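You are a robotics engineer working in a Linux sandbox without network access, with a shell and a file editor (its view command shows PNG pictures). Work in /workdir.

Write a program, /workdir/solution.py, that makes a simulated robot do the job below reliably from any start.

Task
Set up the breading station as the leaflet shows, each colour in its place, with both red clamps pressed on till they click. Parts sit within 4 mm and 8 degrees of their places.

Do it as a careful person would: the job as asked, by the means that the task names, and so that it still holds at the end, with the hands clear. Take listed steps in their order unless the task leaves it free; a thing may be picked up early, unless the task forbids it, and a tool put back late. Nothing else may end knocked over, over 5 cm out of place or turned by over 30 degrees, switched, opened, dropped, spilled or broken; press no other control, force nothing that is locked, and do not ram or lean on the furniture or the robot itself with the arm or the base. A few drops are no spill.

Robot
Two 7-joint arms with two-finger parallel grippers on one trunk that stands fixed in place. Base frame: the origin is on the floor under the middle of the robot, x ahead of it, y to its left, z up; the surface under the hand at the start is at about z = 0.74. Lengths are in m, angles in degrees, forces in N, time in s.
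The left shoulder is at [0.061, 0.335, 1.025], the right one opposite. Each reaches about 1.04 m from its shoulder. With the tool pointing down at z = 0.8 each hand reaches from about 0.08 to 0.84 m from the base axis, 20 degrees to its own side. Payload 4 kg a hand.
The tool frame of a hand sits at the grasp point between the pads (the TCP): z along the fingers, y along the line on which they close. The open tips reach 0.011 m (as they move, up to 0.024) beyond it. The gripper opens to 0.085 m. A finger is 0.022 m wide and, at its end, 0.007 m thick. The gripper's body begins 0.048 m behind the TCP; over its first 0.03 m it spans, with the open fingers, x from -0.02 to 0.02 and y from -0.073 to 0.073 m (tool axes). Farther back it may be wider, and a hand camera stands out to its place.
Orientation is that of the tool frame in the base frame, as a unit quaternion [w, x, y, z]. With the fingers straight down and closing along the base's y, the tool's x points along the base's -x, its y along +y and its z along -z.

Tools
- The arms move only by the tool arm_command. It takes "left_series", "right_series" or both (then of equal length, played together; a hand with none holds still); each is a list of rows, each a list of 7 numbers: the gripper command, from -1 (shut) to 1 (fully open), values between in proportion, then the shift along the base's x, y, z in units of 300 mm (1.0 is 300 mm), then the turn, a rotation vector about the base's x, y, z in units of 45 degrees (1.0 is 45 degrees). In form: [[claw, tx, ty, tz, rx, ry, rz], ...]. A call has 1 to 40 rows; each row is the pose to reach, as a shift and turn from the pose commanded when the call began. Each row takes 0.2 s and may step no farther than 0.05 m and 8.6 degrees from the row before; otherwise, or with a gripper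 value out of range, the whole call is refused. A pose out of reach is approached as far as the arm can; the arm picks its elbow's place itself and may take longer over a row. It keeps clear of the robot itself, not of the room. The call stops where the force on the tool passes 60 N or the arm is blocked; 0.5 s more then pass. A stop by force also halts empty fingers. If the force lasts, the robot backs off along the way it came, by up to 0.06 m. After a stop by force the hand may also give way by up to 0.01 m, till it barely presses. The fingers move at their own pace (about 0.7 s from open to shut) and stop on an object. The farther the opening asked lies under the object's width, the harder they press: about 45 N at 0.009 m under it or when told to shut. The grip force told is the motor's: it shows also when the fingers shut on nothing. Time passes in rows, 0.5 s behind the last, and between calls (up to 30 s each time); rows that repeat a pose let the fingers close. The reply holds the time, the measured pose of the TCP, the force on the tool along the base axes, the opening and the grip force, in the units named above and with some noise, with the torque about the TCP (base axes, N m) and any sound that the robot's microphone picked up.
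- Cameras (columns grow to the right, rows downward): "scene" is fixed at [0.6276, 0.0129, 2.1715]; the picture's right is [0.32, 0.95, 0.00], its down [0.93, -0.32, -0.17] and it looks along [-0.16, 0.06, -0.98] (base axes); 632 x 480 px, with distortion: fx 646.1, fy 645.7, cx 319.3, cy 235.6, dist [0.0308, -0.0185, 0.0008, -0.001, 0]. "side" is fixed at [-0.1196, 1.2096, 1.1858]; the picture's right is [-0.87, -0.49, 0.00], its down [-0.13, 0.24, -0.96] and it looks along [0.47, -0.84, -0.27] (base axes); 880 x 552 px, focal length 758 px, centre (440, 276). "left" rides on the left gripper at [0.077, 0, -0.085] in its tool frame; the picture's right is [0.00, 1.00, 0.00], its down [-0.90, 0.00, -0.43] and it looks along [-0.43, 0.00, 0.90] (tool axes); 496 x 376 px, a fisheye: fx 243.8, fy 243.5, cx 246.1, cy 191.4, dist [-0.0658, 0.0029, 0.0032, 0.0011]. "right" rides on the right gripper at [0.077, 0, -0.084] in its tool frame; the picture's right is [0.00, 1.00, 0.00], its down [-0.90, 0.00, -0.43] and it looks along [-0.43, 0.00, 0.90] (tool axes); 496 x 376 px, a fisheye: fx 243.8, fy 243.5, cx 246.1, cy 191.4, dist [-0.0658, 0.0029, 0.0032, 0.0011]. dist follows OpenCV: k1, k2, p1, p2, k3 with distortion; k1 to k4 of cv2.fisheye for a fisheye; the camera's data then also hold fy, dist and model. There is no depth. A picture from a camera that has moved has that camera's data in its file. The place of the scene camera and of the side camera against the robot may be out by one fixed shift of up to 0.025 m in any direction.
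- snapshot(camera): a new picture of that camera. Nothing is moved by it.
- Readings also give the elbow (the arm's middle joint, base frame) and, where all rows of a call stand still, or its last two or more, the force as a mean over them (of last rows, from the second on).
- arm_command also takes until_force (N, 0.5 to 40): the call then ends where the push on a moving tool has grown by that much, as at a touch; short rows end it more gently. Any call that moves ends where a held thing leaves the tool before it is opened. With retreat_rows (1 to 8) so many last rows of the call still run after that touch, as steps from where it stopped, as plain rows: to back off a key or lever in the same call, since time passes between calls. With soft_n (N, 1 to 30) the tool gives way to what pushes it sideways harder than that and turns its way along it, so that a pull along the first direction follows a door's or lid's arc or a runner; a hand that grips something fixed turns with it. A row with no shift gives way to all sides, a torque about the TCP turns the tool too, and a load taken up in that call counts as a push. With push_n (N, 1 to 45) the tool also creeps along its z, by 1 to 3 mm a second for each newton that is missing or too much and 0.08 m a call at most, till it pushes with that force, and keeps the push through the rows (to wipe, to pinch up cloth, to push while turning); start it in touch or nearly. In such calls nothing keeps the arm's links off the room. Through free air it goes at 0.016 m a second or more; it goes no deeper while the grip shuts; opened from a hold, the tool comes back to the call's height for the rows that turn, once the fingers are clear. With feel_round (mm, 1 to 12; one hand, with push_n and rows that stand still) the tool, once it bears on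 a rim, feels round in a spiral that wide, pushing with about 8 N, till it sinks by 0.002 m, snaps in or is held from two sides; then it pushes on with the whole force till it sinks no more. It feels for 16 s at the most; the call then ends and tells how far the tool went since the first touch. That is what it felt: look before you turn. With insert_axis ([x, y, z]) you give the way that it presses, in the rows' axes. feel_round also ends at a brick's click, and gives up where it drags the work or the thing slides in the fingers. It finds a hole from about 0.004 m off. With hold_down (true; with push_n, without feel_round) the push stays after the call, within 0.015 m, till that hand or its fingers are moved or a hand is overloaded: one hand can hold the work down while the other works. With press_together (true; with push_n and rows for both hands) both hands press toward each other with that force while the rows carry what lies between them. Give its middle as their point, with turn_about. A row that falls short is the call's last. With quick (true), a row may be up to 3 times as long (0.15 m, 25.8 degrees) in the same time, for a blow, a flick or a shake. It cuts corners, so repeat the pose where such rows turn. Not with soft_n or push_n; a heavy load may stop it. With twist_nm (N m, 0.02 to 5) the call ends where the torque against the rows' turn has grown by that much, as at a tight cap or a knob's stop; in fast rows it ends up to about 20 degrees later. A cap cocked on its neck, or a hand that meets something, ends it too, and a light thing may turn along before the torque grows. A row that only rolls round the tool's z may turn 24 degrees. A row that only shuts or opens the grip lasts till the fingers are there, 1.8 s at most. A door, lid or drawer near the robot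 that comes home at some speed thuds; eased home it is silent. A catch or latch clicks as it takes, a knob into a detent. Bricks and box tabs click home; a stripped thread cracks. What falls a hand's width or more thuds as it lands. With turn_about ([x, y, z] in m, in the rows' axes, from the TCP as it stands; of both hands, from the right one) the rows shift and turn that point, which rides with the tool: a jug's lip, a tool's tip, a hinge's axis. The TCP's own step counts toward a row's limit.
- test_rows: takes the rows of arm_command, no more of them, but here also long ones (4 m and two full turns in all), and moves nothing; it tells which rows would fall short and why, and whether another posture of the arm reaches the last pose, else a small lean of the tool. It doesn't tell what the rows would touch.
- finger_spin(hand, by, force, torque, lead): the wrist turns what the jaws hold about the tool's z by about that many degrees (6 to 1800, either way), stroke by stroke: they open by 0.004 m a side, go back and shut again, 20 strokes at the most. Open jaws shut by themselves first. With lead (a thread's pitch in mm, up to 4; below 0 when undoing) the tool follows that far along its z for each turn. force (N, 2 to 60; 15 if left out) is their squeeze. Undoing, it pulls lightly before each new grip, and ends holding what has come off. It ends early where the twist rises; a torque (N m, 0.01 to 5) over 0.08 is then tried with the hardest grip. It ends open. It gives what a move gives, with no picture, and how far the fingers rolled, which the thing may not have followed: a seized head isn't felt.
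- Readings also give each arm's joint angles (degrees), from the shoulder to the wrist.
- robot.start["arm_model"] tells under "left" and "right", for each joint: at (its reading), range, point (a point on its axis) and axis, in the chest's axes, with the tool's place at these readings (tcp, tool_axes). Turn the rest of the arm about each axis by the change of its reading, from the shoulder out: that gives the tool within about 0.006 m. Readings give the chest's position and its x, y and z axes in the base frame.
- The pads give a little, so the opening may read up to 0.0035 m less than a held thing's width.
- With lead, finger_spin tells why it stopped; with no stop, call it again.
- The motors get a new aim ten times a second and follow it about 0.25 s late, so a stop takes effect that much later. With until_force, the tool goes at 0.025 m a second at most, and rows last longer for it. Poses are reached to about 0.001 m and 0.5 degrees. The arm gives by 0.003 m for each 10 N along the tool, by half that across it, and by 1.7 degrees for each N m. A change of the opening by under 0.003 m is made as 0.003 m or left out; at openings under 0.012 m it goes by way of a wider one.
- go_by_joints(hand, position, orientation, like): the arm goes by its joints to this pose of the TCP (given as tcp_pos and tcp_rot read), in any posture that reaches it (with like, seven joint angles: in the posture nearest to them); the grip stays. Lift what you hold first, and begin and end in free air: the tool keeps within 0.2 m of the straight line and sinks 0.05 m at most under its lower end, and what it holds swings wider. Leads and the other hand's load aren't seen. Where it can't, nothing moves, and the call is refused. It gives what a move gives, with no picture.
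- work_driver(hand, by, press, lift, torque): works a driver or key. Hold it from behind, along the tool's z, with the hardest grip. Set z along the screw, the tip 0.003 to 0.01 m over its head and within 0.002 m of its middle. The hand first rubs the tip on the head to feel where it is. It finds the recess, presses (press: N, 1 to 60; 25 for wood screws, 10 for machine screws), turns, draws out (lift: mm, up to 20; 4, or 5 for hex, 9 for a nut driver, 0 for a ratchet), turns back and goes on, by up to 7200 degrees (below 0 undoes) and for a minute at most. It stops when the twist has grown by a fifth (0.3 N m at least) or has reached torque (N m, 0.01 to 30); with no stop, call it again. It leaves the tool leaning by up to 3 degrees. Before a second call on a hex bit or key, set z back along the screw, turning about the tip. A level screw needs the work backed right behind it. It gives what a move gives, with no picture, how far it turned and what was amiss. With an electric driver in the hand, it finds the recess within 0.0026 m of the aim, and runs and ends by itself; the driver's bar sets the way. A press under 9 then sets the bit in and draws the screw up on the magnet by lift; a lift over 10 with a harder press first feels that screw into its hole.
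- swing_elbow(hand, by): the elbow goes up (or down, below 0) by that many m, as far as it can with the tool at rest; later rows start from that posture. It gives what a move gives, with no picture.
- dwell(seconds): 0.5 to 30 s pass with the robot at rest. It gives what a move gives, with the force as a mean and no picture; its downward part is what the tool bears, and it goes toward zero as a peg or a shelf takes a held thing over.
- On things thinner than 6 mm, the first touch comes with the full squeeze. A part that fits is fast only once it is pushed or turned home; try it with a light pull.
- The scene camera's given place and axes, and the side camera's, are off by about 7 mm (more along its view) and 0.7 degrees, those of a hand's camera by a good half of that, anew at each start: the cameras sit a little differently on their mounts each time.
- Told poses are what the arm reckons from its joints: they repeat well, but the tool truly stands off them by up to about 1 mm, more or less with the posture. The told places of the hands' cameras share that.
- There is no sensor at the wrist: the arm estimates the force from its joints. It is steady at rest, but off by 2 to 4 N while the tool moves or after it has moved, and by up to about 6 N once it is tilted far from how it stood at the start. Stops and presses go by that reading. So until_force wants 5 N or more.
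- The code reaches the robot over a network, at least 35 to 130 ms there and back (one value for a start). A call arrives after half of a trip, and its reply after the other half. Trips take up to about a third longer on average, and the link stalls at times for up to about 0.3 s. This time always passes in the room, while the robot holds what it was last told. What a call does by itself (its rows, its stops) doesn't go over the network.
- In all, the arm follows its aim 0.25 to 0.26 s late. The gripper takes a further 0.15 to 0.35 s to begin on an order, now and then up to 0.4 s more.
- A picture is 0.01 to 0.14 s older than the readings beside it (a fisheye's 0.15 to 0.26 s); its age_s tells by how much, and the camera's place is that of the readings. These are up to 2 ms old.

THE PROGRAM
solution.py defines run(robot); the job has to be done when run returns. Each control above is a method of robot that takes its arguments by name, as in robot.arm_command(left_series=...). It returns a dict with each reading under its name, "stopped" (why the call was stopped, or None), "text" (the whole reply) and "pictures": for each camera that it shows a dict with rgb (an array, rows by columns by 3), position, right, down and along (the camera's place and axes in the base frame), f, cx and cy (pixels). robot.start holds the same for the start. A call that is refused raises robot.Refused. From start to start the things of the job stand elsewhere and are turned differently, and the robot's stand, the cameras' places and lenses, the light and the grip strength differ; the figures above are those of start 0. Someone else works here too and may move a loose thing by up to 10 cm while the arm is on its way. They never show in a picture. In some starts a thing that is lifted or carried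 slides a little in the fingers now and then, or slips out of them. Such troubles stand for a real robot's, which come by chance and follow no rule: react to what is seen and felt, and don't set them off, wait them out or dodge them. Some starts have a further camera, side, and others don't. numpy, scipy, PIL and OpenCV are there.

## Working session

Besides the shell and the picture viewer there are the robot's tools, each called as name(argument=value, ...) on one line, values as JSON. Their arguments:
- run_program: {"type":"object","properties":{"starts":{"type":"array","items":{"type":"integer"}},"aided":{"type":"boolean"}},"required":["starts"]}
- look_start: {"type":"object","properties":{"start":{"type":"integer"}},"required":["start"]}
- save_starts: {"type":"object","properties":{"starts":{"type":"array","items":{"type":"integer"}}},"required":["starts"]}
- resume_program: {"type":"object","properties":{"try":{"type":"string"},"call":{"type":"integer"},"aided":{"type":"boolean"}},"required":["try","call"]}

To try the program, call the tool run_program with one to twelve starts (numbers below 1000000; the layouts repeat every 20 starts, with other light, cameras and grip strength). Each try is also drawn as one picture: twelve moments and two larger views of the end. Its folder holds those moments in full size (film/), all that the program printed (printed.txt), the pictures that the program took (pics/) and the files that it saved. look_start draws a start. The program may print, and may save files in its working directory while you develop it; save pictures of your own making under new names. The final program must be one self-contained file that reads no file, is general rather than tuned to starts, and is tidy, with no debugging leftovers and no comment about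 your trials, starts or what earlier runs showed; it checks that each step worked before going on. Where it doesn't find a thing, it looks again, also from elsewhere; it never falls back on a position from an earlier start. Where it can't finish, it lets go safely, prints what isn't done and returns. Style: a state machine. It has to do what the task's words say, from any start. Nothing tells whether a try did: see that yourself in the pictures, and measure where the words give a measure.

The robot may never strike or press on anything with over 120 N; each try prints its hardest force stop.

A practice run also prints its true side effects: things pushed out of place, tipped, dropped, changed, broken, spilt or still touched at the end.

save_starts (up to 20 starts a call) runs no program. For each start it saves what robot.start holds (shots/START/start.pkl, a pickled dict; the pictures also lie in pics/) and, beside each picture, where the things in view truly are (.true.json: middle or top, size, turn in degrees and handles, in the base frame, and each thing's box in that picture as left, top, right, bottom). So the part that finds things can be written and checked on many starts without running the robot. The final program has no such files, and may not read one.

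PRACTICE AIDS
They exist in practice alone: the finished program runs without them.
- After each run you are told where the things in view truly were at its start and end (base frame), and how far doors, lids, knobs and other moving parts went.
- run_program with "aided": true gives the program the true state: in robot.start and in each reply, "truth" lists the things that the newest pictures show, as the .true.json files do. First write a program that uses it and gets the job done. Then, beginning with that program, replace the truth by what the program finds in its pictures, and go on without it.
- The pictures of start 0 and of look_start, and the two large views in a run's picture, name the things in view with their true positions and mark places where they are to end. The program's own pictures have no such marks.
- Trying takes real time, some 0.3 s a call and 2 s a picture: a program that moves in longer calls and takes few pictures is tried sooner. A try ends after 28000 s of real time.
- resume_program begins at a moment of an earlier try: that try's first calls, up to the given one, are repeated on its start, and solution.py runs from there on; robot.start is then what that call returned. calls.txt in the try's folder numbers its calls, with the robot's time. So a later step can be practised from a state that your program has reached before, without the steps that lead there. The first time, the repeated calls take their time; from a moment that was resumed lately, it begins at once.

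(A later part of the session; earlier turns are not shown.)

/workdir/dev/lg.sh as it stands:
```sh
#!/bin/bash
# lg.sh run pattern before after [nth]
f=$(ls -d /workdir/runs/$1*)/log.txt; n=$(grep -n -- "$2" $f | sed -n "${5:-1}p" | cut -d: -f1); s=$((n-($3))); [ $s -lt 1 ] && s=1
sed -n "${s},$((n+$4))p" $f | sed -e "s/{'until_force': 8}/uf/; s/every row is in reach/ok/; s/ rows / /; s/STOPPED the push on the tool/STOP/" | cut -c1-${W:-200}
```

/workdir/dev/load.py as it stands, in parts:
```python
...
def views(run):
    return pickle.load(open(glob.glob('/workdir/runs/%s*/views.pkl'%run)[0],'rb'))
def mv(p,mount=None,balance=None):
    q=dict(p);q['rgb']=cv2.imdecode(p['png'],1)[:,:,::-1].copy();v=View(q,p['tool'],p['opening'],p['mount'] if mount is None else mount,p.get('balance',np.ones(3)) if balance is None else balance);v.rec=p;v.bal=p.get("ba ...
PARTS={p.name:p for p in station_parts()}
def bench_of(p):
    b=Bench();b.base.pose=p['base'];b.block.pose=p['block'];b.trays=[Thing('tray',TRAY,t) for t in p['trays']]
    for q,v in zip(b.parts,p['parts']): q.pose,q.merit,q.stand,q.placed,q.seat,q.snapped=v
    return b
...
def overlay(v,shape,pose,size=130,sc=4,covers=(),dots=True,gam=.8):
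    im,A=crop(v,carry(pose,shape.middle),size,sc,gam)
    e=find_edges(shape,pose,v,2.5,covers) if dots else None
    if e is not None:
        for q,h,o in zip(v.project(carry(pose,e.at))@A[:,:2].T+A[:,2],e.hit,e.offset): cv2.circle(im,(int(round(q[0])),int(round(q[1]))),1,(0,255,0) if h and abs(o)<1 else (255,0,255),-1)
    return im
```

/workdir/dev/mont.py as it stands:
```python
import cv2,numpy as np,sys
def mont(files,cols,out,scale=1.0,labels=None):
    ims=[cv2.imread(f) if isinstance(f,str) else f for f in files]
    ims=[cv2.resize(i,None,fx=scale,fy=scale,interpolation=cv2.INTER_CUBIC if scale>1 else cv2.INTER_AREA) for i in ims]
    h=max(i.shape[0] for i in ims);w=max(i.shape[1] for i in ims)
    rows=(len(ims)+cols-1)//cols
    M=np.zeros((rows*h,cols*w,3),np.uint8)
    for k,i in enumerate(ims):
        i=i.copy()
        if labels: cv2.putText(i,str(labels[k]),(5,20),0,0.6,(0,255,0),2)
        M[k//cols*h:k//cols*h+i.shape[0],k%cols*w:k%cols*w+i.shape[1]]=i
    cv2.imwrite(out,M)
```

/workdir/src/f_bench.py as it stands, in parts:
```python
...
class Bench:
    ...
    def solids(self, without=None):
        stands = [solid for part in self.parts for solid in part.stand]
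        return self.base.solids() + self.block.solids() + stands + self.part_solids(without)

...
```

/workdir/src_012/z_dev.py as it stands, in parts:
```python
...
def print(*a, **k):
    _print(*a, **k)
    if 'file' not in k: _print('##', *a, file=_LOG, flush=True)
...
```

```bash
cd /workdir; export OMP_NUM_THREADS=1 OPENBLAS_NUM_THREADS=1; cd dev; timeout 500 python t27.py 213 2>&1 | cut -c1-150 | tail -19
```

```text
213
  yellow pan     [518.3 517.1 743.9] h179.3 l0.3 left  cost 0.45 grasp [-48.9 0.0 41.5] h90 l5 -> base [409.7 22.1 759.0] h93.4 l0.2 detour 0.0 1.4s
  white pan      [404.6 518.6 743.4] h179.3 l0.6 left  cost 0.69 grasp [-48.9 0.0 41.5] h-90 l5 -> base [395.0 269.7 758.9] h-86.6 l0.2 detour 0.0 1.0
  blue pan       [290.7 519.9 743.2] h179.2 l0.8 left  cost 0.90 grasp [-0.0 -62.1 49.5] h-0 l5 -> base [402.3 145.9 759.0] h93.4 l0.2 detour 0.0 0.7s
  grid           [306.8 -128.7 742.8] h0.0 l0.3 left  cost 0.17 grasp [-0.0 0.0 42.6] h0 l0 -> base [402.3 145.9 763.0] h93.4 l0.2 detour 0.0 1.0s
  orange spoon   [411.9 -218.2 758.8] h-161.2 l89.6 left  cost 12.92 grasp [19.3 11.2 77.9] h-150 l60 -> spoon block [385.3 -215.6 744.3] h30.3 l0.0 d
  grid           [420.3 -128.2 743.1] h0.0 l0.2 left  cost 0.21 grasp [0.0 -0.0 42.6] h120 l0 -> base [409.7 22.1 763.0] h93.4 l0.2 detour 0.0 4.3s
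  grid           [534.6 -128.6 743.1] h0.0 l0.3 left  cost 0.31 grasp [-2.5 0.0 42.4] h180 l10 -> base [394.9 269.7 762.9] h93.4 l0.2 detour 0.0 2.9s
  clamp          [275.6 -217.0 742.5] h3.0 l1.6 left  cost 1.22 grasp [1.6 0.0 34.5] h0 l5 -> base [398.5 207.8 799.0] h93.4 l0.2 detour 0.0 0.8s
  orange spoon   [385.3 -215.6 744.3] h30.3 l0.0 right cost 4.58 grasp [0.0 9.8 114.4] h180 l0 -> spoon block [385.3 -215.6 744.3] h-59.7 l0.0 detour 
  clamp          [336.3 -242.7 743.1] h90.1 l1.5 left  cost 1.91 grasp [0.0 1.4 28.6] h-90 l5 -> base [405.9 84.0 799.0] h93.4 l0.2 detour 0.0 0.7s
  blue sign      [560.6 -242.7 743.8] h90.0 l0.1 right cost 0.42 grasp [-2.5 0.0 78.4] h180 l10 -> base [487.2 150.9 759.2] h93.4 l0.2 detour 0.0 1.6s
  yellow sign    [450.4 -243.0 744.0] h90.0 l0.4 right cost 0.51 grasp [-2.5 0.0 87.4] h180 l10 -> base [494.5 27.2 759.2] h93.4 l0.2 detour 0.0 2.7s
  white sign     [505.2 -243.6 743.7] h90.0 l0.7 left  cost 0.91 grasp [5.0 0.0 77.7] h0 l20 -> base [479.8 274.7 759.2] h93.4 l0.2 detour 0.0 2.1s
  black shaker   [486.4 420.0 744.3] h0.7 l0.2 left  cost 0.07 grasp [0.0 0.0 82.0] h-150 l0 -> base [521.6 228.1 759.3] h3.4 l0.2 detour 0.0 3.2s
  purple shaker  [403.2 403.2 744.2] h-2.9 l0.3 left  cost 0.12 grasp [0.0 -0.0 82.0] h150 l0 -> base [526.1 153.3 759.3] h3.4 l0.2 detour 0.0 2.4s
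  blue shaker    [289.1 403.7 743.7] h-1.2 l0.4 left  cost 0.52 grasp [2.2 0.6 81.8] h-165 l10 -> base [517.2 303.0 759.3] h3.4 l0.2 detour 0.0 1.2s
  orange spoon   [385.3 -215.6 744.3] h-59.7 l0.0 right cost 0.30 grasp [-0.0 9.8 114.4] h0 l0 -> base [535.3 -1.5 759.3] h-86.6 l0.2 detour 0.0 0.3s
  green spoon    [387.5 -268.0 743.9] h-90.5 l1.3 right cost 0.20 grasp [-0.0 6.8 114.1] h0 l0 -> base [531.1 68.4 759.3] h-86.6 l0.2 detour 0.0 0.1s
```

run_program(starts=[513,503,510,511,512,500,518,519])

```text
start 513: the program ran to its end; ended at 875 s after 546 calls; force stops 0; side effects: none; picture: runs/013_start513/film.png
truly, at the start (base frame, m): breading station base middle [0.439, 0.148, 0.776], turned -87.0 degrees; white breading pan middle [0.404, 0.518, 0.764], turned -1.0 degrees; sifting grid middle [0.534, -0.129, 0.767], turned 0.0 degrees; white flour sign middle [0.505, -0.243, 0.785], turned -90.0 degrees; blue breading pan middle [0.29, 0.52, 0.764], turned -1.0 degrees; sifting grid middle [0.419, -0.129, 0.767], turned 0.0 degrees; blue buttermilk sign middle [0.56, -0.243, 0.785], turned -90.0 degrees; yellow breading pan middle [0.518, 0.517, 0.764], turned -1.0 degrees; sifting grid middle [0.306, -0.129, 0.767], turned 0.0 degrees; yellow crumbs sign middle [0.45, -0.243, 0.785], turned -90.0 degrees; blue-topped salt shaker middle [0.289, 0.404, 0.787], turned -91.0 degrees; black-topped pepper shaker middle [0.486, 0.42, 0.787], turned -4.0 degrees; purple-topped garlic shaker middle [0.403, 0.402, 0.787], turned -91.0 degrees; green measuring teaspoon middle [0.389, -0.27, 0.801], turned -90.0 degrees; orange measuring tablespoon middle [0.454, -0.171, 0.763], turned 143.0 degrees; red rim clamp middle [0.335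, -0.243, 0.753], turned -90.0 degrees
truly, at the end (base frame, m): breading station base middle [0.439, 0.148, 0.776], turned -87.0 degrees; white breading pan middle [0.395, 0.269, 0.78], turned 94.0 degrees; sifting grid middle [0.394, 0.269, 0.787], turned 94.0 degrees; white flour sign middle [0.479, 0.274, 0.801], turned -87.0 degrees; blue breading pan middle [0.403, 0.145, 0.78], turned -87.0 degrees; sifting grid middle [0.41, 0.023, 0.787], turned 94.0 degrees; blue buttermilk sign middle [0.487, 0.15, 0.801], turned -87.0 degrees; yellow breading pan middle [0.409, 0.022, 0.78], turned -86.0 degrees; sifting grid middle [0.402, 0.146, 0.787], turned 93.0 degrees; yellow crumbs sign middle [0.494, 0.026, 0.801], turned -87.0 degrees; blue-topped salt shaker middle [0.516, 0.303, 0.803], turned -87.0 degrees; black-topped pepper shaker middle [0.521, 0.228, 0.803], turned -3.0 degrees; purple-topped garlic shaker middle [0.525, 0.154, 0.803], turned -83.0 degrees; green measuring teaspoon middle [0.534, 0.069, 0.817], turned -87.0 degrees; orange measuring tablespoon middle [0.542, -0.002, 0.823], turned -87.0 degrees; red rim clamp middle [0.405, 0.084, 0.81], turned -87.0 degrees
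orange spoon: set down to be taken anew
clamp: not between the fingers
The breading station is set up.

start 503: the program ran to its end; ended at 763 s after 492 calls; force stops 0; side effects: none; picture: runs/013_start503/film.png
truly, at the start (base frame, m): breading station base middle [0.53, 0.106, 0.776], turned -91.0 degrees; white breading pan middle [0.523, 0.504, 0.764], turned -7.0 degrees; sifting grid middle [0.621, -0.16, 0.767], turned 93.0 degrees; white flour sign middle [0.598, -0.284, 0.785], turned -90.0 degrees; blue breading pan middle [0.41, 0.519, 0.764], turned -7.0 degrees; sifting grid middle [0.513, -0.17, 0.767], turned 0.0 degrees; blue buttermilk sign middle [0.653, -0.284, 0.785], turned -90.0 degrees; yellow breading pan middle [0.636, 0.49, 0.764], turned -7.0 degrees; sifting grid middle [0.399, -0.17, 0.767], turned 0.0 degrees; yellow crumbs sign middle [0.543, -0.284, 0.785], turned -90.0 degrees; blue-topped salt shaker middle [0.38, 0.413, 0.787], turned 96.0 degrees; black-topped pepper shaker middle [0.585, 0.389, 0.787], turned 5.0 degrees; purple-topped garlic shaker middle [0.508, 0.389, 0.787], turned -97.0 degrees; green measuring teaspoon middle [0.481, -0.311, 0.801], turned -90.0 degrees; orange measuring tablespoon middle [0.487, -0.258, 0.807], turned -90.0 degrees; red rim clamp middle [0.428, -0.284, 0.753], turned -90.0 degrees
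truly, at the end (base frame, m): breading station base middle [0.53, 0.106, 0.776], turned -91.0 degrees; white breading pan middle [0.496, 0.23, 0.78], turned 88.0 degrees; sifting grid middle [0.49, -0.017, 0.787], turned 89.0 degrees; white flour sign middle [0.58, 0.229, 0.801], turned -91.0 degrees; blue breading pan middle [0.493, 0.107, 0.78], turned 89.0 degrees; sifting grid middle [0.492, 0.106, 0.787], turned 89.0 degrees; blue buttermilk sign middle [0.578, 0.105, 0.801], turned -91.0 degrees; yellow breading pan middle [0.491, -0.018, 0.78], turned -91.0 degrees; sifting grid middle [0.495, 0.23, 0.787], turned 89.0 degrees; yellow crumbs sign middle [0.575, -0.019, 0.801], turned -91.0 degrees; blue-topped salt shaker middle [0.619, 0.254, 0.803], turned 92.0 degrees; black-topped pepper shaker middle [0.618, 0.178, 0.803], turned 10.0 degrees; purple-topped garlic shaker middle [0.616, 0.103, 0.803], turned -93.0 degrees; green measuring teaspoon middle [0.618, 0.018, 0.817], turned -92.0 degrees; orange measuring tablespoon middle [0.621, -0.051, 0.823], turned -91.0 degrees; red rim clamp middle [0.494, 0.168, 0.81], turned -91.0 degrees
The breading station is set up.

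start 510: the program ran to its end; ended at 1128 s after 661 calls; force stops 0; side effects: none; picture: runs/013_start510/film.png
truly, at the start (base frame, m): breading station base middle [0.501, 0.099, 0.776], turned -91.0 degrees; white breading pan middle [0.47, 0.491, 0.764], turned 2.0 degrees; sifting grid middle [0.584, -0.179, 0.767], turned 0.0 degrees; white flour sign middle [0.555, -0.293, 0.785], turned -90.0 degrees; blue breading pan middle [0.356, 0.487, 0.764], turned 2.0 degrees; sifting grid middle [0.47, -0.179, 0.767], turned 0.0 degrees; blue buttermilk sign middle [0.61, -0.293, 0.785], turned -90.0 degrees; yellow breading pan middle [0.584, 0.495, 0.764], turned 2.0 degrees; sifting grid middle [0.356, -0.179, 0.767], turned 0.0 degrees; yellow crumbs sign middle [0.5, -0.293, 0.785], turned -90.0 degrees; blue-topped salt shaker middle [0.36, 0.371, 0.787], turned -88.0 degrees; black-topped pepper shaker middle [0.588, 0.379, 0.787], turned -88.0 degrees; purple-topped garlic shaker middle [0.499, 0.378, 0.787], turned -1.0 degrees; green measuring teaspoon middle [0.439, -0.32, 0.801], turned -90.0 degrees; orange measuring tablespoon middle [0.445, -0.267, 0.807], turned -90.0 degrees; red rim clamp middle [0.385, -0.293, 0.753], turned -90.0 degrees
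truly, at the end (base frame, m): breading station base middle [0.501, 0.099, 0.776], turned -91.0 degrees; white breading pan middle [0.467, 0.223, 0.78], turned 89.0 degrees; sifting grid middle [0.461, -0.024, 0.787], turned 89.0 degrees; white flour sign middle [0.55, 0.221, 0.801], turned -91.0 degrees; blue breading pan middle [0.464, 0.1, 0.78], turned 88.0 degrees; sifting grid middle [0.465, 0.099, 0.787], turned 89.0 degrees; blue buttermilk sign middle [0.547, 0.098, 0.801], turned -91.0 degrees; yellow breading pan middle [0.461, -0.025, 0.78], turned -91.0 degrees; sifting grid middle [0.467, 0.223, 0.787], turned 89.0 degrees; yellow crumbs sign middle [0.546, -0.026, 0.801], turned -92.0 degrees; blue-topped salt shaker middle [0.59, 0.248, 0.803], turned -95.0 degrees; black-topped pepper shaker middle [0.59, 0.172, 0.803], turned -87.0 degrees; purple-topped garlic shaker middle [0.588, 0.097, 0.803], turned -2.0 degrees; green measuring teaspoon middle [0.59, 0.012, 0.817], turned -91.0 degrees; orange measuring tablespoon middle [0.592, -0.059, 0.823], turned -91.0 degrees; red rim clamp middle [0.465, 0.161, 0.81], turned 89.0 degrees
blue sign: it did not go in
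blue sign: it did not go in
blue sign: it did not go in
blue sign: it did not go in
blue sign: it did not go in
blue sign: it did not go in
blue sign: it did not go in
blue sign: it did not go in
blue sign: set down where it was held
white sign: it did not go in
white sign: it did not go in
purple shaker: it has slid in the fingers
purple shaker: set down to be taken anew
The breading station is set up.

start 511: the program ran to its end; ended at 855 s after 546 calls; force stops 0; side effects: none; picture: runs/013_start511/film.png
truly, at the start (base frame, m): breading station base middle [0.484, 0.05, 0.776], turned -90.0 degrees; white breading pan middle [0.461, 0.446, 0.764], turned -4.0 degrees; sifting grid middle [0.584, -0.229, 0.767], turned 0.0 degrees; white flour sign middle [0.555, -0.343, 0.785], turned -90.0 degrees; blue breading pan middle [0.348, 0.454, 0.764], turned -4.0 degrees; sifting grid middle [0.466, -0.208, 0.768], turned 95.0 degrees; blue buttermilk sign middle [0.61, -0.343, 0.785], turned -90.0 degrees; yellow breading pan middle [0.575, 0.438, 0.764], turned -4.0 degrees; sifting grid middle [0.356, -0.229, 0.767], turned 0.0 degrees; yellow crumbs sign middle [0.5, -0.343, 0.785], turned -90.0 degrees; blue-topped salt shaker middle [0.34, 0.338, 0.787], turned -94.0 degrees; black-topped pepper shaker middle [0.567, 0.323, 0.787], turned -94.0 degrees; purple-topped garlic shaker middle [0.501, 0.327, 0.787], turned -109.0 degrees; green measuring teaspoon middle [0.439, -0.37, 0.801], turned -90.0 degrees; orange measuring tablespoon middle [0.445, -0.316, 0.807], turned -90.0 degrees; red rim clamp middle [0.385, -0.343, 0.753], turned -90.0 degrees
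truly, at the end (base frame, m): breading station base middle [0.484, 0.05, 0.776], turned -90.0 degrees; white breading pan middle [0.447, 0.173, 0.78], turned 90.0 degrees; sifting grid middle [0.447, 0.051, 0.787], turned 90.0 degrees; white flour sign middle [0.532, 0.175, 0.801], turned -90.0 degrees; blue breading pan middle [0.448, 0.05, 0.78], turned 90.0 degrees; sifting grid middle [0.448, -0.074, 0.787], turned 90.0 degrees; blue buttermilk sign middle [0.532, 0.05, 0.801], turned -90.0 degrees; yellow breading pan middle [0.448, -0.073, 0.78], turned -90.0 degrees; sifting grid middle [0.446, 0.175, 0.787], turned -90.0 degrees; yellow crumbs sign middle [0.532, -0.073, 0.801], turned -90.0 degrees; blue-topped salt shaker middle [0.57, 0.201, 0.803], turned -98.0 degrees; black-topped pepper shaker middle [0.571, 0.125, 0.803], turned -88.0 degrees; purple-topped garlic shaker middle [0.57, 0.05, 0.803], turned -99.0 degrees; green measuring teaspoon middle [0.575, -0.035, 0.817], turned -90.0 degrees; orange measuring tablespoon middle [0.578, -0.105, 0.823], turned -91.0 degrees; red rim clamp middle [0.447, -0.012, 0.81], turned 90.0 degrees
blue sign: it did not go in
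blue sign: it did not go in
yellow sign: it did not go in
yellow sign: it did not go in
The breading station is set up.

start 512: the program ran to its end; ended at 844 s after 548 calls; force stops 0; side effects: none; picture: runs/013_start512/film.png
truly, at the start (base frame, m): breading station base middle [0.52, 0.098, 0.776], turned -89.0 degrees; white breading pan middle [0.53, 0.499, 0.764], turned -6.0 degrees; sifting grid middle [0.634, -0.179, 0.767], turned 0.0 degrees; white flour sign middle [0.605, -0.293, 0.785], turned -90.0 degrees; blue breading pan middle [0.416, 0.511, 0.764], turned -6.0 degrees; sifting grid middle [0.52, -0.179, 0.767], turned 0.0 degrees; blue buttermilk sign middle [0.66, -0.293, 0.785], turned -90.0 degrees; yellow breading pan middle [0.643, 0.487, 0.764], turned -6.0 degrees; sifting grid middle [0.397, -0.172, 0.768], turned 101.0 degrees; yellow crumbs sign middle [0.55, -0.293, 0.785], turned -90.0 degrees; blue-topped salt shaker middle [0.405, 0.395, 0.787], turned -96.0 degrees; black-topped pepper shaker middle [0.631, 0.372, 0.787], turned -96.0 degrees; purple-topped garlic shaker middle [0.518, 0.384, 0.787], turned -96.0 degrees; green measuring teaspoon middle [0.489, -0.32, 0.801], turned -90.0 degrees; orange measuring tablespoon middle [0.495, -0.266, 0.807], turned -90.0 degrees; red rim clamp middle [0.435, -0.293, 0.753], turned -90.0 degrees
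truly, at the end (base frame, m): breading station base middle [0.52, 0.098, 0.776], turned -89.0 degrees; white breading pan middle [0.48, 0.221, 0.78], turned -88.0 degrees; sifting grid middle [0.482, 0.098, 0.787], turned 92.0 degrees; white flour sign middle [0.564, 0.223, 0.801], turned -89.0 degrees; blue breading pan middle [0.483, 0.096, 0.78], turned 92.0 degrees; sifting grid middle [0.479, 0.22, 0.787], turned 91.0 degrees; blue buttermilk sign middle [0.567, 0.099, 0.801], turned -89.0 degrees; yellow breading pan middle [0.485, -0.028, 0.78], turned 91.0 degrees; sifting grid middle [0.485, -0.028, 0.787], turned 92.0 degrees; yellow crumbs sign middle [0.568, -0.025, 0.801], turned -89.0 degrees; blue-topped salt shaker middle [0.602, 0.249, 0.803], turned -90.0 degrees; black-topped pepper shaker middle [0.604, 0.175, 0.803], turned -98.0 degrees; purple-topped garlic shaker middle [0.606, 0.1, 0.803], turned -95.0 degrees; green measuring teaspoon middle [0.612, 0.014, 0.817], turned -89.0 degrees; orange measuring tablespoon middle [0.617, -0.055, 0.823], turned -89.0 degrees; red rim clamp middle [0.481, 0.159, 0.81], turned -89.0 degrees
grid: it is not in the fingers
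clamp: it did not go in
black shaker: it has slid in the fingers
black shaker: set down to be taken anew
The breading station is set up.

start 500: the program ran to its end; ended at 843 s after 509 calls; force stops 0; side effects: none; picture: runs/013_start500/film.png
truly, at the start (base frame, m): breading station base middle [0.45, 0.104, 0.776], turned -91.0 degrees; white breading pan middle [0.456, 0.495, 0.764], turned 0.0 degrees; sifting grid middle [0.584, -0.179, 0.767], turned 0.0 degrees; white flour sign middle [0.555, -0.293, 0.785], turned -90.0 degrees; blue breading pan middle [0.342, 0.494, 0.764], turned 0.0 degrees; sifting grid middle [0.47, -0.179, 0.767], turned 0.0 degrees; blue buttermilk sign middle [0.61, -0.293, 0.785], turned -90.0 degrees; yellow breading pan middle [0.57, 0.495, 0.764], turned 0.0 degrees; sifting grid middle [0.299, -0.167, 0.769], turned 4.0 degrees; yellow crumbs sign middle [0.5, -0.293, 0.785], turned -90.0 degrees; blue-topped salt shaker middle [0.36, 0.384, 0.787], turned 30.0 degrees; black-topped pepper shaker middle [0.57, 0.379, 0.787], turned -90.0 degrees; purple-topped garlic shaker middle [0.456, 0.379, 0.787], turned -90.0 degrees; green measuring teaspoon middle [0.439, -0.32, 0.801], turned -90.0 degrees; orange measuring tablespoon middle [0.445, -0.266, 0.807], turned -90.0 degrees; red rim clamp middle [0.379, -0.191, 0.753], turned -142.0 degrees
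truly, at the end (base frame, m): breading station base middle [0.45, 0.104, 0.776], turned -91.0 degrees; white breading pan middle [0.415, 0.228, 0.78], turned 89.0 degrees; sifting grid middle [0.412, 0.104, 0.787], turned 89.0 degrees; white flour sign middle [0.5, 0.226, 0.801], turned -91.0 degrees; blue breading pan middle [0.413, 0.105, 0.78], turned -91.0 degrees; sifting grid middle [0.41, -0.02, 0.787], turned 89.0 degrees; blue buttermilk sign middle [0.498, 0.102, 0.801], turned -91.0 degrees; yellow breading pan middle [0.409, -0.019, 0.78], turned -91.0 degrees; sifting grid middle [0.415, 0.228, 0.787], turned 88.0 degrees; yellow crumbs sign middle [0.496, -0.021, 0.801], turned -91.0 degrees; blue-topped salt shaker middle [0.54, 0.251, 0.803], turned 31.0 degrees; black-topped pepper shaker middle [0.538, 0.176, 0.803], turned -91.0 degrees; purple-topped garlic shaker middle [0.536, 0.101, 0.803], turned -91.0 degrees; green measuring teaspoon middle [0.538, 0.017, 0.817], turned -92.0 degrees; orange measuring tablespoon middle [0.539, -0.053, 0.823], turned -91.0 degrees; red rim clamp middle [0.411, 0.042, 0.81], turned -91.0 degrees
white pan: not between the fingers
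The breading station is set up.

start 518: the program ran to its end; ended at 817 s after 494 calls; force stops 0; side effects: none; picture: runs/013_start518/film.png
truly, at the start (base frame, m): breading station base middle [0.545, 0.109, 0.776], turned -90.0 degrees; white breading pan middle [0.583, 0.512, 0.764], turned -8.0 degrees; sifting grid middle [0.684, -0.179, 0.767], turned 0.0 degrees; white flour sign middle [0.655, -0.293, 0.785], turned -90.0 degrees; blue breading pan middle [0.47, 0.527, 0.764], turned -8.0 degrees; sifting grid middle [0.561, -0.17, 0.768], turned -116.0 degrees; blue buttermilk sign middle [0.71, -0.293, 0.785], turned -90.0 degrees; yellow breading pan middle [0.696, 0.496, 0.764], turned -8.0 degrees; sifting grid middle [0.421, -0.181, 0.768], turned 13.0 degrees; yellow crumbs sign middle [0.6, -0.293, 0.785], turned -90.0 degrees; blue-topped salt shaker middle [0.454, 0.412, 0.787], turned -98.0 degrees; black-topped pepper shaker middle [0.644, 0.391, 0.787], turned 138.0 degrees; purple-topped garlic shaker middle [0.567, 0.397, 0.787], turned -98.0 degrees; green measuring teaspoon middle [0.539, -0.32, 0.801], turned -90.0 degrees; orange measuring tablespoon middle [0.545, -0.266, 0.807], turned -90.0 degrees; red rim clamp middle [0.485, -0.293, 0.753], turned -90.0 degrees
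truly, at the end (base frame, m): breading station base middle [0.545, 0.109, 0.776], turned -90.0 degrees; white breading pan middle [0.508, 0.234, 0.78], turned -90.0 degrees; sifting grid middle [0.507, -0.014, 0.787], turned 90.0 degrees; white flour sign middle [0.593, 0.234, 0.801], turned -90.0 degrees; blue breading pan middle [0.507, 0.11, 0.78], turned 90.0 degrees; sifting grid middle [0.507, 0.11, 0.787], turned -91.0 degrees; blue buttermilk sign middle [0.591, 0.11, 0.801], turned -90.0 degrees; yellow breading pan middle [0.507, -0.015, 0.78], turned 90.0 degrees; sifting grid middle [0.508, 0.234, 0.787], turned 90.0 degrees; yellow crumbs sign middle [0.592, -0.014, 0.801], turned -90.0 degrees; blue-topped salt shaker middle [0.632, 0.26, 0.803], turned -104.0 degrees; black-topped pepper shaker middle [0.631, 0.184, 0.803], turned 140.0 degrees; purple-topped garlic shaker middle [0.631, 0.109, 0.803], turned -104.0 degrees; green measuring teaspoon middle [0.635, 0.023, 0.817], turned -90.0 degrees; orange measuring tablespoon middle [0.638, -0.046, 0.823], turned -90.0 degrees; red rim clamp middle [0.508, 0.172, 0.81], turned -90.0 degrees
The breading station is set up.

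start 519: the program ran to its end; ended at 772 s after 491 calls; force stops 0; side effects: none; picture: runs/013_start519/film.png
truly, at the start (base frame, m): breading station base middle [0.425, -0.056, 0.776], turned -89.0 degrees; white breading pan middle [0.431, 0.34, 0.764], turned 1.0 degrees; sifting grid middle [0.534, -0.329, 0.767], turned 0.0 degrees; white flour sign middle [0.505, -0.443, 0.785], turned -90.0 degrees; blue breading pan middle [0.317, 0.339, 0.764], turned 1.0 degrees; sifting grid middle [0.42, -0.329, 0.767], turned 0.0 degrees; blue buttermilk sign middle [0.56, -0.443, 0.785], turned -90.0 degrees; yellow breading pan middle [0.545, 0.342, 0.764], turned 1.0 degrees; sifting grid middle [0.261, -0.322, 0.768], turned -3.0 degrees; yellow crumbs sign middle [0.45, -0.443, 0.785], turned -90.0 degrees; blue-topped salt shaker middle [0.344, 0.243, 0.787], turned -77.0 degrees; black-topped pepper shaker middle [0.546, 0.226, 0.787], turned -89.0 degrees; purple-topped garlic shaker middle [0.432, 0.224, 0.787], turned -89.0 degrees; green measuring teaspoon middle [0.389, -0.47, 0.801], turned -90.0 degrees; orange measuring tablespoon middle [0.395, -0.417, 0.807], turned -90.0 degrees; red rim clamp middle [0.347, -0.352, 0.753], turned -88.0 degrees
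truly, at the end (base frame, m): breading station base middle [0.425, -0.057, 0.776], turned -89.0 degrees; white breading pan middle [0.385, 0.066, 0.78], turned -88.0 degrees; sifting grid middle [0.384, 0.067, 0.787], turned 92.0 degrees; white flour sign middle [0.468, 0.069, 0.801], turned -89.0 degrees; blue breading pan middle [0.388, -0.059, 0.78], turned 91.0 degrees; sifting grid middle [0.388, -0.058, 0.787], turned 92.0 degrees; blue buttermilk sign middle [0.474, -0.055, 0.801], turned -88.0 degrees; yellow breading pan middle [0.391, -0.182, 0.78], turned 91.0 degrees; sifting grid middle [0.391, -0.182, 0.787], turned 92.0 degrees; yellow crumbs sign middle [0.476, -0.179, 0.801], turned -89.0 degrees; blue-topped salt shaker middle [0.508, 0.096, 0.803], turned -73.0 degrees; black-topped pepper shaker middle [0.511, 0.02, 0.803], turned -81.0 degrees; purple-topped garlic shaker middle [0.513, -0.055, 0.803], turned -83.0 degrees; green measuring teaspoon middle [0.518, -0.139, 0.817], turned -90.0 degrees; orange measuring tablespoon middle [0.524, -0.21, 0.823], turned -88.0 degrees; red rim clamp middle [0.389, -0.119, 0.81], turned -89.0 degrees
The breading station is set up.
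```

```bash
cd /workdir; ls runs/013_start510; W=210 dev/lg.sh 013_start510 "plan blue sign" 0 100 | grep -v " view \|holder\|^==" | sed 's/ j\[[^]]*\]//; s/STOPPED stopped in row/STOP/; s/(right hand)//; s/(left hand)//; s/the force on the tool changed by as much as//' | cut -c1-185
```

```text
calls.txt
film
film.png
log.txt
pics
printed.txt
solution.py
views.pkl
   plan blue sign [609.3 -291.9 744.2] h90.3 l0.4 right cost 0.43 grasp [-2.5 0.0 78.4] h180 l10 goal base [548.9 97.1 760.4] h88.7 l0.0 detour 0.0
   273 t469 l 25  -> [0.2496, 0.7199, 1.0397] F[-1.4, -2.3, -0.8] w54.1  
   274 test_rows ok
   275 t475 r 25  -> [0.5076, -0.3653, 0.9387] F[0.4, -0.2, -1.7] w22.8  
   276 t477 r 6  -> [0.5505, -0.3079, 0.9221] F[0.3, -0.8, -0.5] w22.8  
      fit kept [610.1 -292.3 744.0] h89.9 l0.0 sup 0.89 n 58 col 0.34 merit 0.67 sh [ 0.5 -0.4  0. ] tn [-0.   0.  -0.4] tries 1
   track blue sign True newest 0.89 n 58
   278 t479 r 7  -> [0.6092, -0.3068, 0.8913] F[-1.3, 0.0, -1.1] w22.8  
      fit kept [610.2 -292.1 744.1] h90.1 l0.3 sup 0.90 n 116 col 0.66 merit 0.90 sh [-0.1  0.1  0.1] tn [ 0.1 -0.2  0.2] tries 1
   track blue sign True newest 0.97 n 58
   280 t480 r 2  -> [0.6102, -0.3018, 0.8616] F[-1.6, -0.3, 0.0] w22.8  
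   281 t483 r 10 uf -> [0.61, -0.2944, 0.823] F[-0.3, -0.6, -1.3] w22.8  
      fit kept [609.8 -291.7 744.6] h90.0 l0.5 sup 0.88 n 174 col 0.74 merit 0.88 sh [-0.3  0.1  0.6] tn [ 0.5 -0.1 -0.2] tries 8
   track blue sign True newest 0.93 n 58
   283 t485 r 2  -> [0.6098, -0.2946, 0.8224] F[-0.8, -0.8, -1.6] w4.8  
   284 t487 r 8  -> [0.6103, -0.2948, 0.8531] F[-1.1, 0.0, -1.4] w4.8  
      fit FREED (kept 0.43) [608.2 -289.0 768.9] h88.0 l1.0 sup 0.79 n 55 col 0.74 merit 0.79 sh [ 3.2 -0.8  6.4] tn [ 1.2 -0.3  1.9] tries 13
   286 t492 r 19  -> [0.549, 0.0921, 0.9043] F[1.1, -1.9, -1.6] w4.8  
      fit FREED (kept 0.44) [550.8 97.9 824.1] h89.4 l1.4 sup 0.78 n 50 col 0.84 merit 0.78 sh [4.  0.2 2.4] tn [ 0.  -0.9  1. ] tries 5
      fit kept [500.6 98.9 740.0] h-91.2 l0.0 sup 0.97 n 144 col 0.88 merit 0.97 sh [-0.3  0.8 -0. ] tn [-0.  -0.   0.1] tries 1
   288 t492 r 1  -> [0.5493, 0.0916, 0.8818] F[-0.2, -1.0, 1.0] w4.8  
   289 t494 r 6 uf -> [0.5493, 0.0909, 0.8813] F[-1.7, -2.0, -1.0] w4.8 STOP 3 :   
      fit FREED (kept 0.46) [548.0 94.3 801.6] h89.2 l2.9 sup 0.81 n 57 col 0.83 merit 0.81 sh [3.8 0.5 2. ] tn [ 1.4 -3.1  0.5] tries 13
      fit kept [500.6 99.0 739.8] h-91.2 l0.0 sup 0.96 n 156 col 0.88 merit 0.96 sh [ 0.   0.1 -0.2] tn [-0.  0.  0.] tries 1
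   291 t495 r 2 uf -> [0.549, 0.0908, 0.881] F[-1.3, -2.1, -2.1] w4.8 STOP 1 :   
   292 t497 r 19 uf -> [0.5489, 0.0915, 0.8792] F[-1.0, -2.2, -1.4] w4.8 STOP 5 :   
      fit FREED (kept 0.49) [546.5 91.3 798.3] h86.9 l5.4 sup 0.62 n 57 col 0.85 merit 0.62 sh [ 2.9 -0.3  3.4] tn [ 1.8 -5.9  2.8] tries 13
   294 t498 r 3  -> [0.5486, 0.0909, 0.8796] F[-1.1, -2.2, -0.1] w4.8  
## blue sign: it did not go in
   295 t500 r 5  -> [0.5486, 0.0915, 0.9007] F[0.8, -0.6, -0.6] w4.8  
      fit FREED (kept 0.40) [550.3 98.1 818.6] h89.0 l1.4 sup 0.61 n 49 col 0.86 merit 0.61 sh [ 3.  -0.   4.6] tn [ 0.5 -5.9  2.7] tries 13
      fit kept [500.5 99.2 739.9] h-91.2 l0.0 sup 0.97 n 152 col 0.88 merit 0.97 sh [-0.1  0.2 -0.1] tn [-0. -0. -0.] tries 1
   297 t501 r 1  -> [0.5486, 0.0918, 0.882] F[0.9, -0.7, -0.4] w4.8  
   298 t502 r 5 uf -> [0.549, 0.0917, 0.8819] F[0.3, -0.1, -0.1] w4.8 STOP 3 :   
      fit kept [549.4 100.7 804.6] h91.3 l5.1 sup 0.46 n 48 col 0.72 merit 0.46 sh [-0.2  0.6  0. ] tn [ 0.2 -0.8 -0.1] tries 13
      fit kept [500.6 99.3 739.9] h-91.2 l0.0 sup 0.97 n 157 col 0.88 merit 0.97 sh [ 0.1  0.1 -0.1] tn [-0. -0. -0.] tries 1
   300 t503 r 2 uf -> [0.5479, 0.0936, 0.8815] F[0.6, -0.8, 0.5] w5.3 STOP 1 :   
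   301 t505 r 20 uf -> [0.5487, 0.0921, 0.8801] F[1.4, -1.1, -2.9] w5.3 STOP 5 :   
   302 t509 r 3 {'push_n': 8, 'feel_round': 2, 'insert_axis': [0, 0, -1]} -> [0.5487, 0.0923, 0.8623] F[0.7, -1.7, -1.5] w5.3 STOP 3 : it sank and be
      fit FREED (kept 0.34) [547.7 99.6 787.5] h86.2 l1.4 sup 0.84 n 56 col 0.95 merit 0.84 sh [ 5.3 -0.7 -2.7] tn [ 0.7 -6.5  3.8] tries 13
   304 t510 r 3  -> [0.5485, 0.0921, 0.8634] F[0.8, -2.0, -4.5] w5.3  
## blue sign: it did not go in
   305 t512 r 6  -> [0.5499, 0.0893, 0.8952] F[-0.9, -2.0, -1.3] w4.8  
      fit FREED (kept 0.43) [550.3 97.8 810.7] h92.7 l3.0 sup 0.57 n 47 col 0.83 merit 0.57 sh [ 1.3 -0.   7.1] tn [ 0.3 -3.7 -0.2] tries 13
      fit kept [500.3 99.0 739.8] h-91.2 l0.0 sup 0.97 n 154 col 0.88 merit 0.97 sh [-0.2 -0.2 -0.2] tn [-0.  0. -0.] tries 1
   307 t518 r 25  -> [0.4898, 0.0683, 0.9884] F[0.1, 1.0, -2.3] w4.8  
   308 t519 r 3  -> [0.4872, 0.0672, 0.9921] F[-0.7, -0.3, -1.9] w4.8  
   find base True [501.2 99.6 739.3] h-91.2 l0.2 sup 0.99 n 170 col 0.88 merit 0.99
   310 t527 r 28  -> [0.5484, 0.0938, 0.9044] F[1.8, -2.7, -2.5] w4.8  
      fit FREED (kept 0.46) [549.6 98.1 817.2] h88.1 l1.3 sup 0.73 n 47 col 0.83 merit 0.73 sh [2.2 0.2 9.5] tn [-0.9 -4.7  0.3] tries 5
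      fit kept [500.4 98.9 739.8] h-91.2 l0.0 sup 0.96 n 151 col 0.88 merit 0.96 sh [ 0.1 -0.2 -0.2] tn [-0.  0.  0.] tries 1
   312 t528 r 1  -> [0.5491, 0.0922, 0.887] F[-2.2, -0.3, -0.1] w4.8  
   313 t529 r 5 uf -> [0.5484, 0.0922, 0.8726] F[0.8, 1.3, -0.6] w4.8  
      fit FREED (kept 0.53) [547.7 97.4 786.9] h88.2 l0.8 sup 0.69 n 47 col 0.83 merit 0.69 sh [2.6 0.2 8.1] tn [-0.1 -5.2  0.8] tries 13
      fit kept [500.4 99.1 739.9] h-91.2 l0.0 sup 0.97 n 154 col 0.88 merit 0.97 sh [-0.1  0.2 -0.1] tn [-0. -0.  0.] tries 1
   315 t530 r 2 uf -> [0.5486, 0.0916, 0.8688] F[0.4, 0.1, -0.8] w4.8  
   316 t532 r 12 uf -> [0.5488, 0.092, 0.8622] F[-0.9, 0.3, 1.8] w4.8 STOP 6 :   
   317 t549 r 3 {'push_n': 8, 'feel_round': 3, 'insert_axis': [0, 0, -1]} -> [0.5503, 0.0929, 0.8616] F[-1.0, -0.8, 7.3] w4.8  the right tool went since the first touch: [0.0016, 
      fit FREED (kept 0.37) [549.2 94.8 778.5] h88.1 l3.5 sup 0.72 n 40 col 0.83 merit 0.72 sh [2.  0.2 5.7] tn [ 0.9 -8.8  0.5] tries 5
   319 t551 r 4  -> [0.5492, 0.0939, 0.8674] F[0.1, -1.4, -0.3] w4.8  
## blue sign: it did not go in
   320 t553 r 6  -> [0.5481, 0.0917, 0.903] F[1.2, -1.9, -0.3] w4.8  
      fit FREED (kept 0.32) [549.4 97.7 826.0] h89.4 l1.0 sup 0.80 n 47 col 0.85 merit 0.80 sh [ 1.6  0.1 -0.3] tn [ 0.2 -8.8  0.3] tries 5
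      fit kept [500.4 98.8 739.7] h-91.2 l0.0 sup 0.97 n 151 col 0.88 merit 0.97 sh [ 0.  -0.2 -0.3] tn [-0.  0. -0.] tries 1
   322 t554 r 1  -> [0.5493, 0.0908, 0.8781] F[0.7, -2.1, 4.2] w4.8  
   323 t555 r 6 uf -> [0.5495, 0.0913, 0.8779] F[1.0, 0.6, 0.9] w4.8 STOP 3 :   
```

View /workdir/runs/013_start510/film.png

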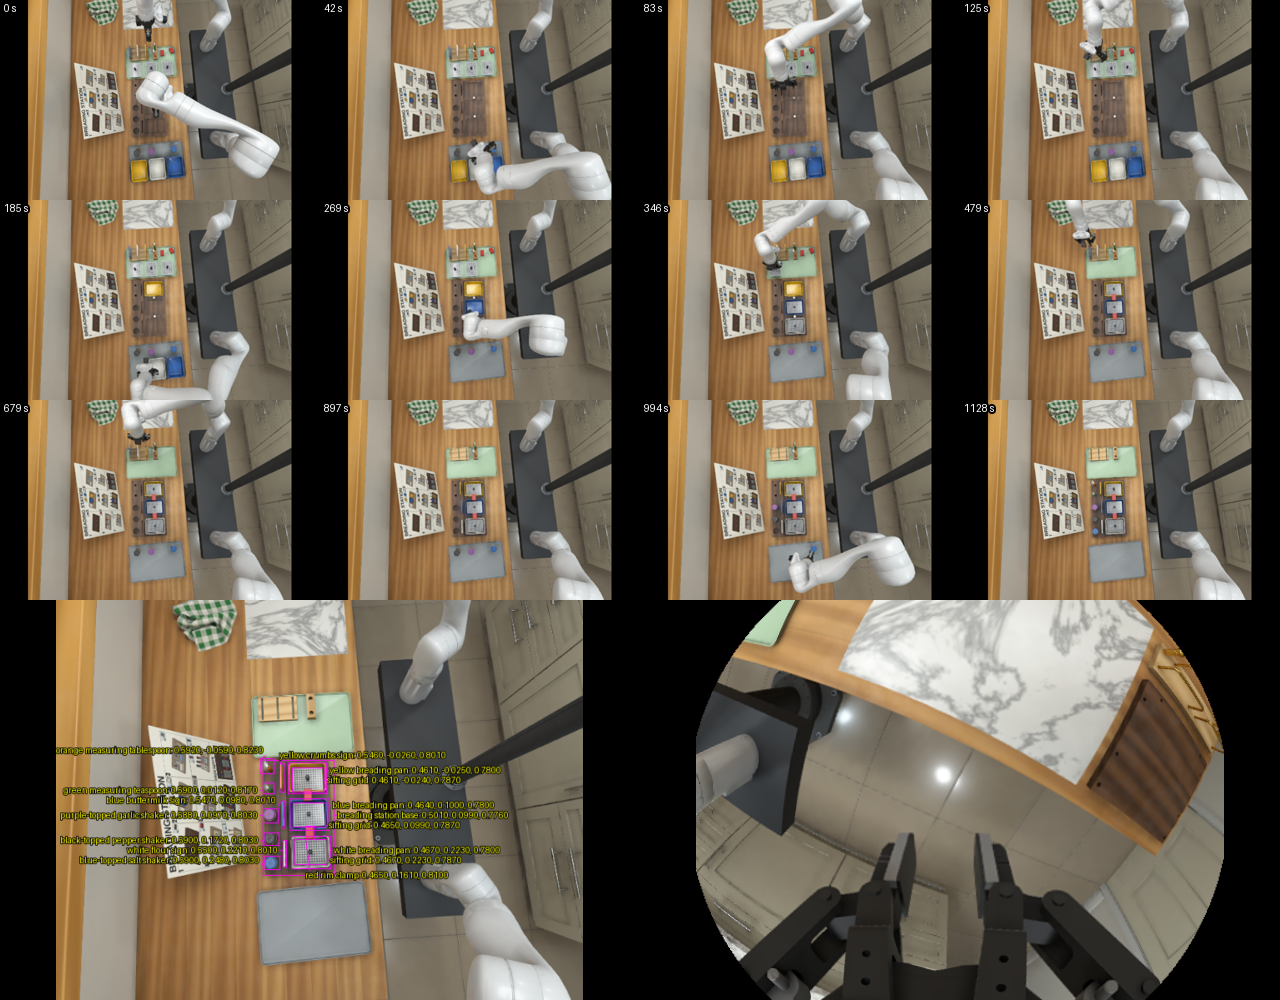

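```bash
cd /workdir/dev; export OMP_NUM_THREADS=1 OPENBLAS_NUM_THREADS=1; cat > t55.py <<'E'
from load import *
V=views('013_start510')
I=[i for i,p in enumerate(V) if p['part']=='blue sign' and p['state'] in('grasp','carry','insert')];print(I)
S=PARTS['blue sign'].shape
ims=[]
for i in I[:6]:
    p=V[i];v=mv(p);b=bench_of(p);q=b.parts[p['index']]
    nxt=V[i+1]['hold'];pose=p['tool']@nxt if nxt is not None and p['hold'] is not None else q.pose
    ims.append(overlay(v,S,pose,size=300,sc=1.5 and 2,covers=b.solids(q))[:, 100:500])
mont(ims,3,'/workdir/view/a.png')
E
python t55.py
```

```text
[99, 100, 101, 102, 103, 104, 105, 106, 107, 109, 110, 111, 112, 113, 114, 115, 116, 117, 118, 119, 120, 121, 122, 123, 124, 125, 126, 137, 138, 139, 140, 141]
```

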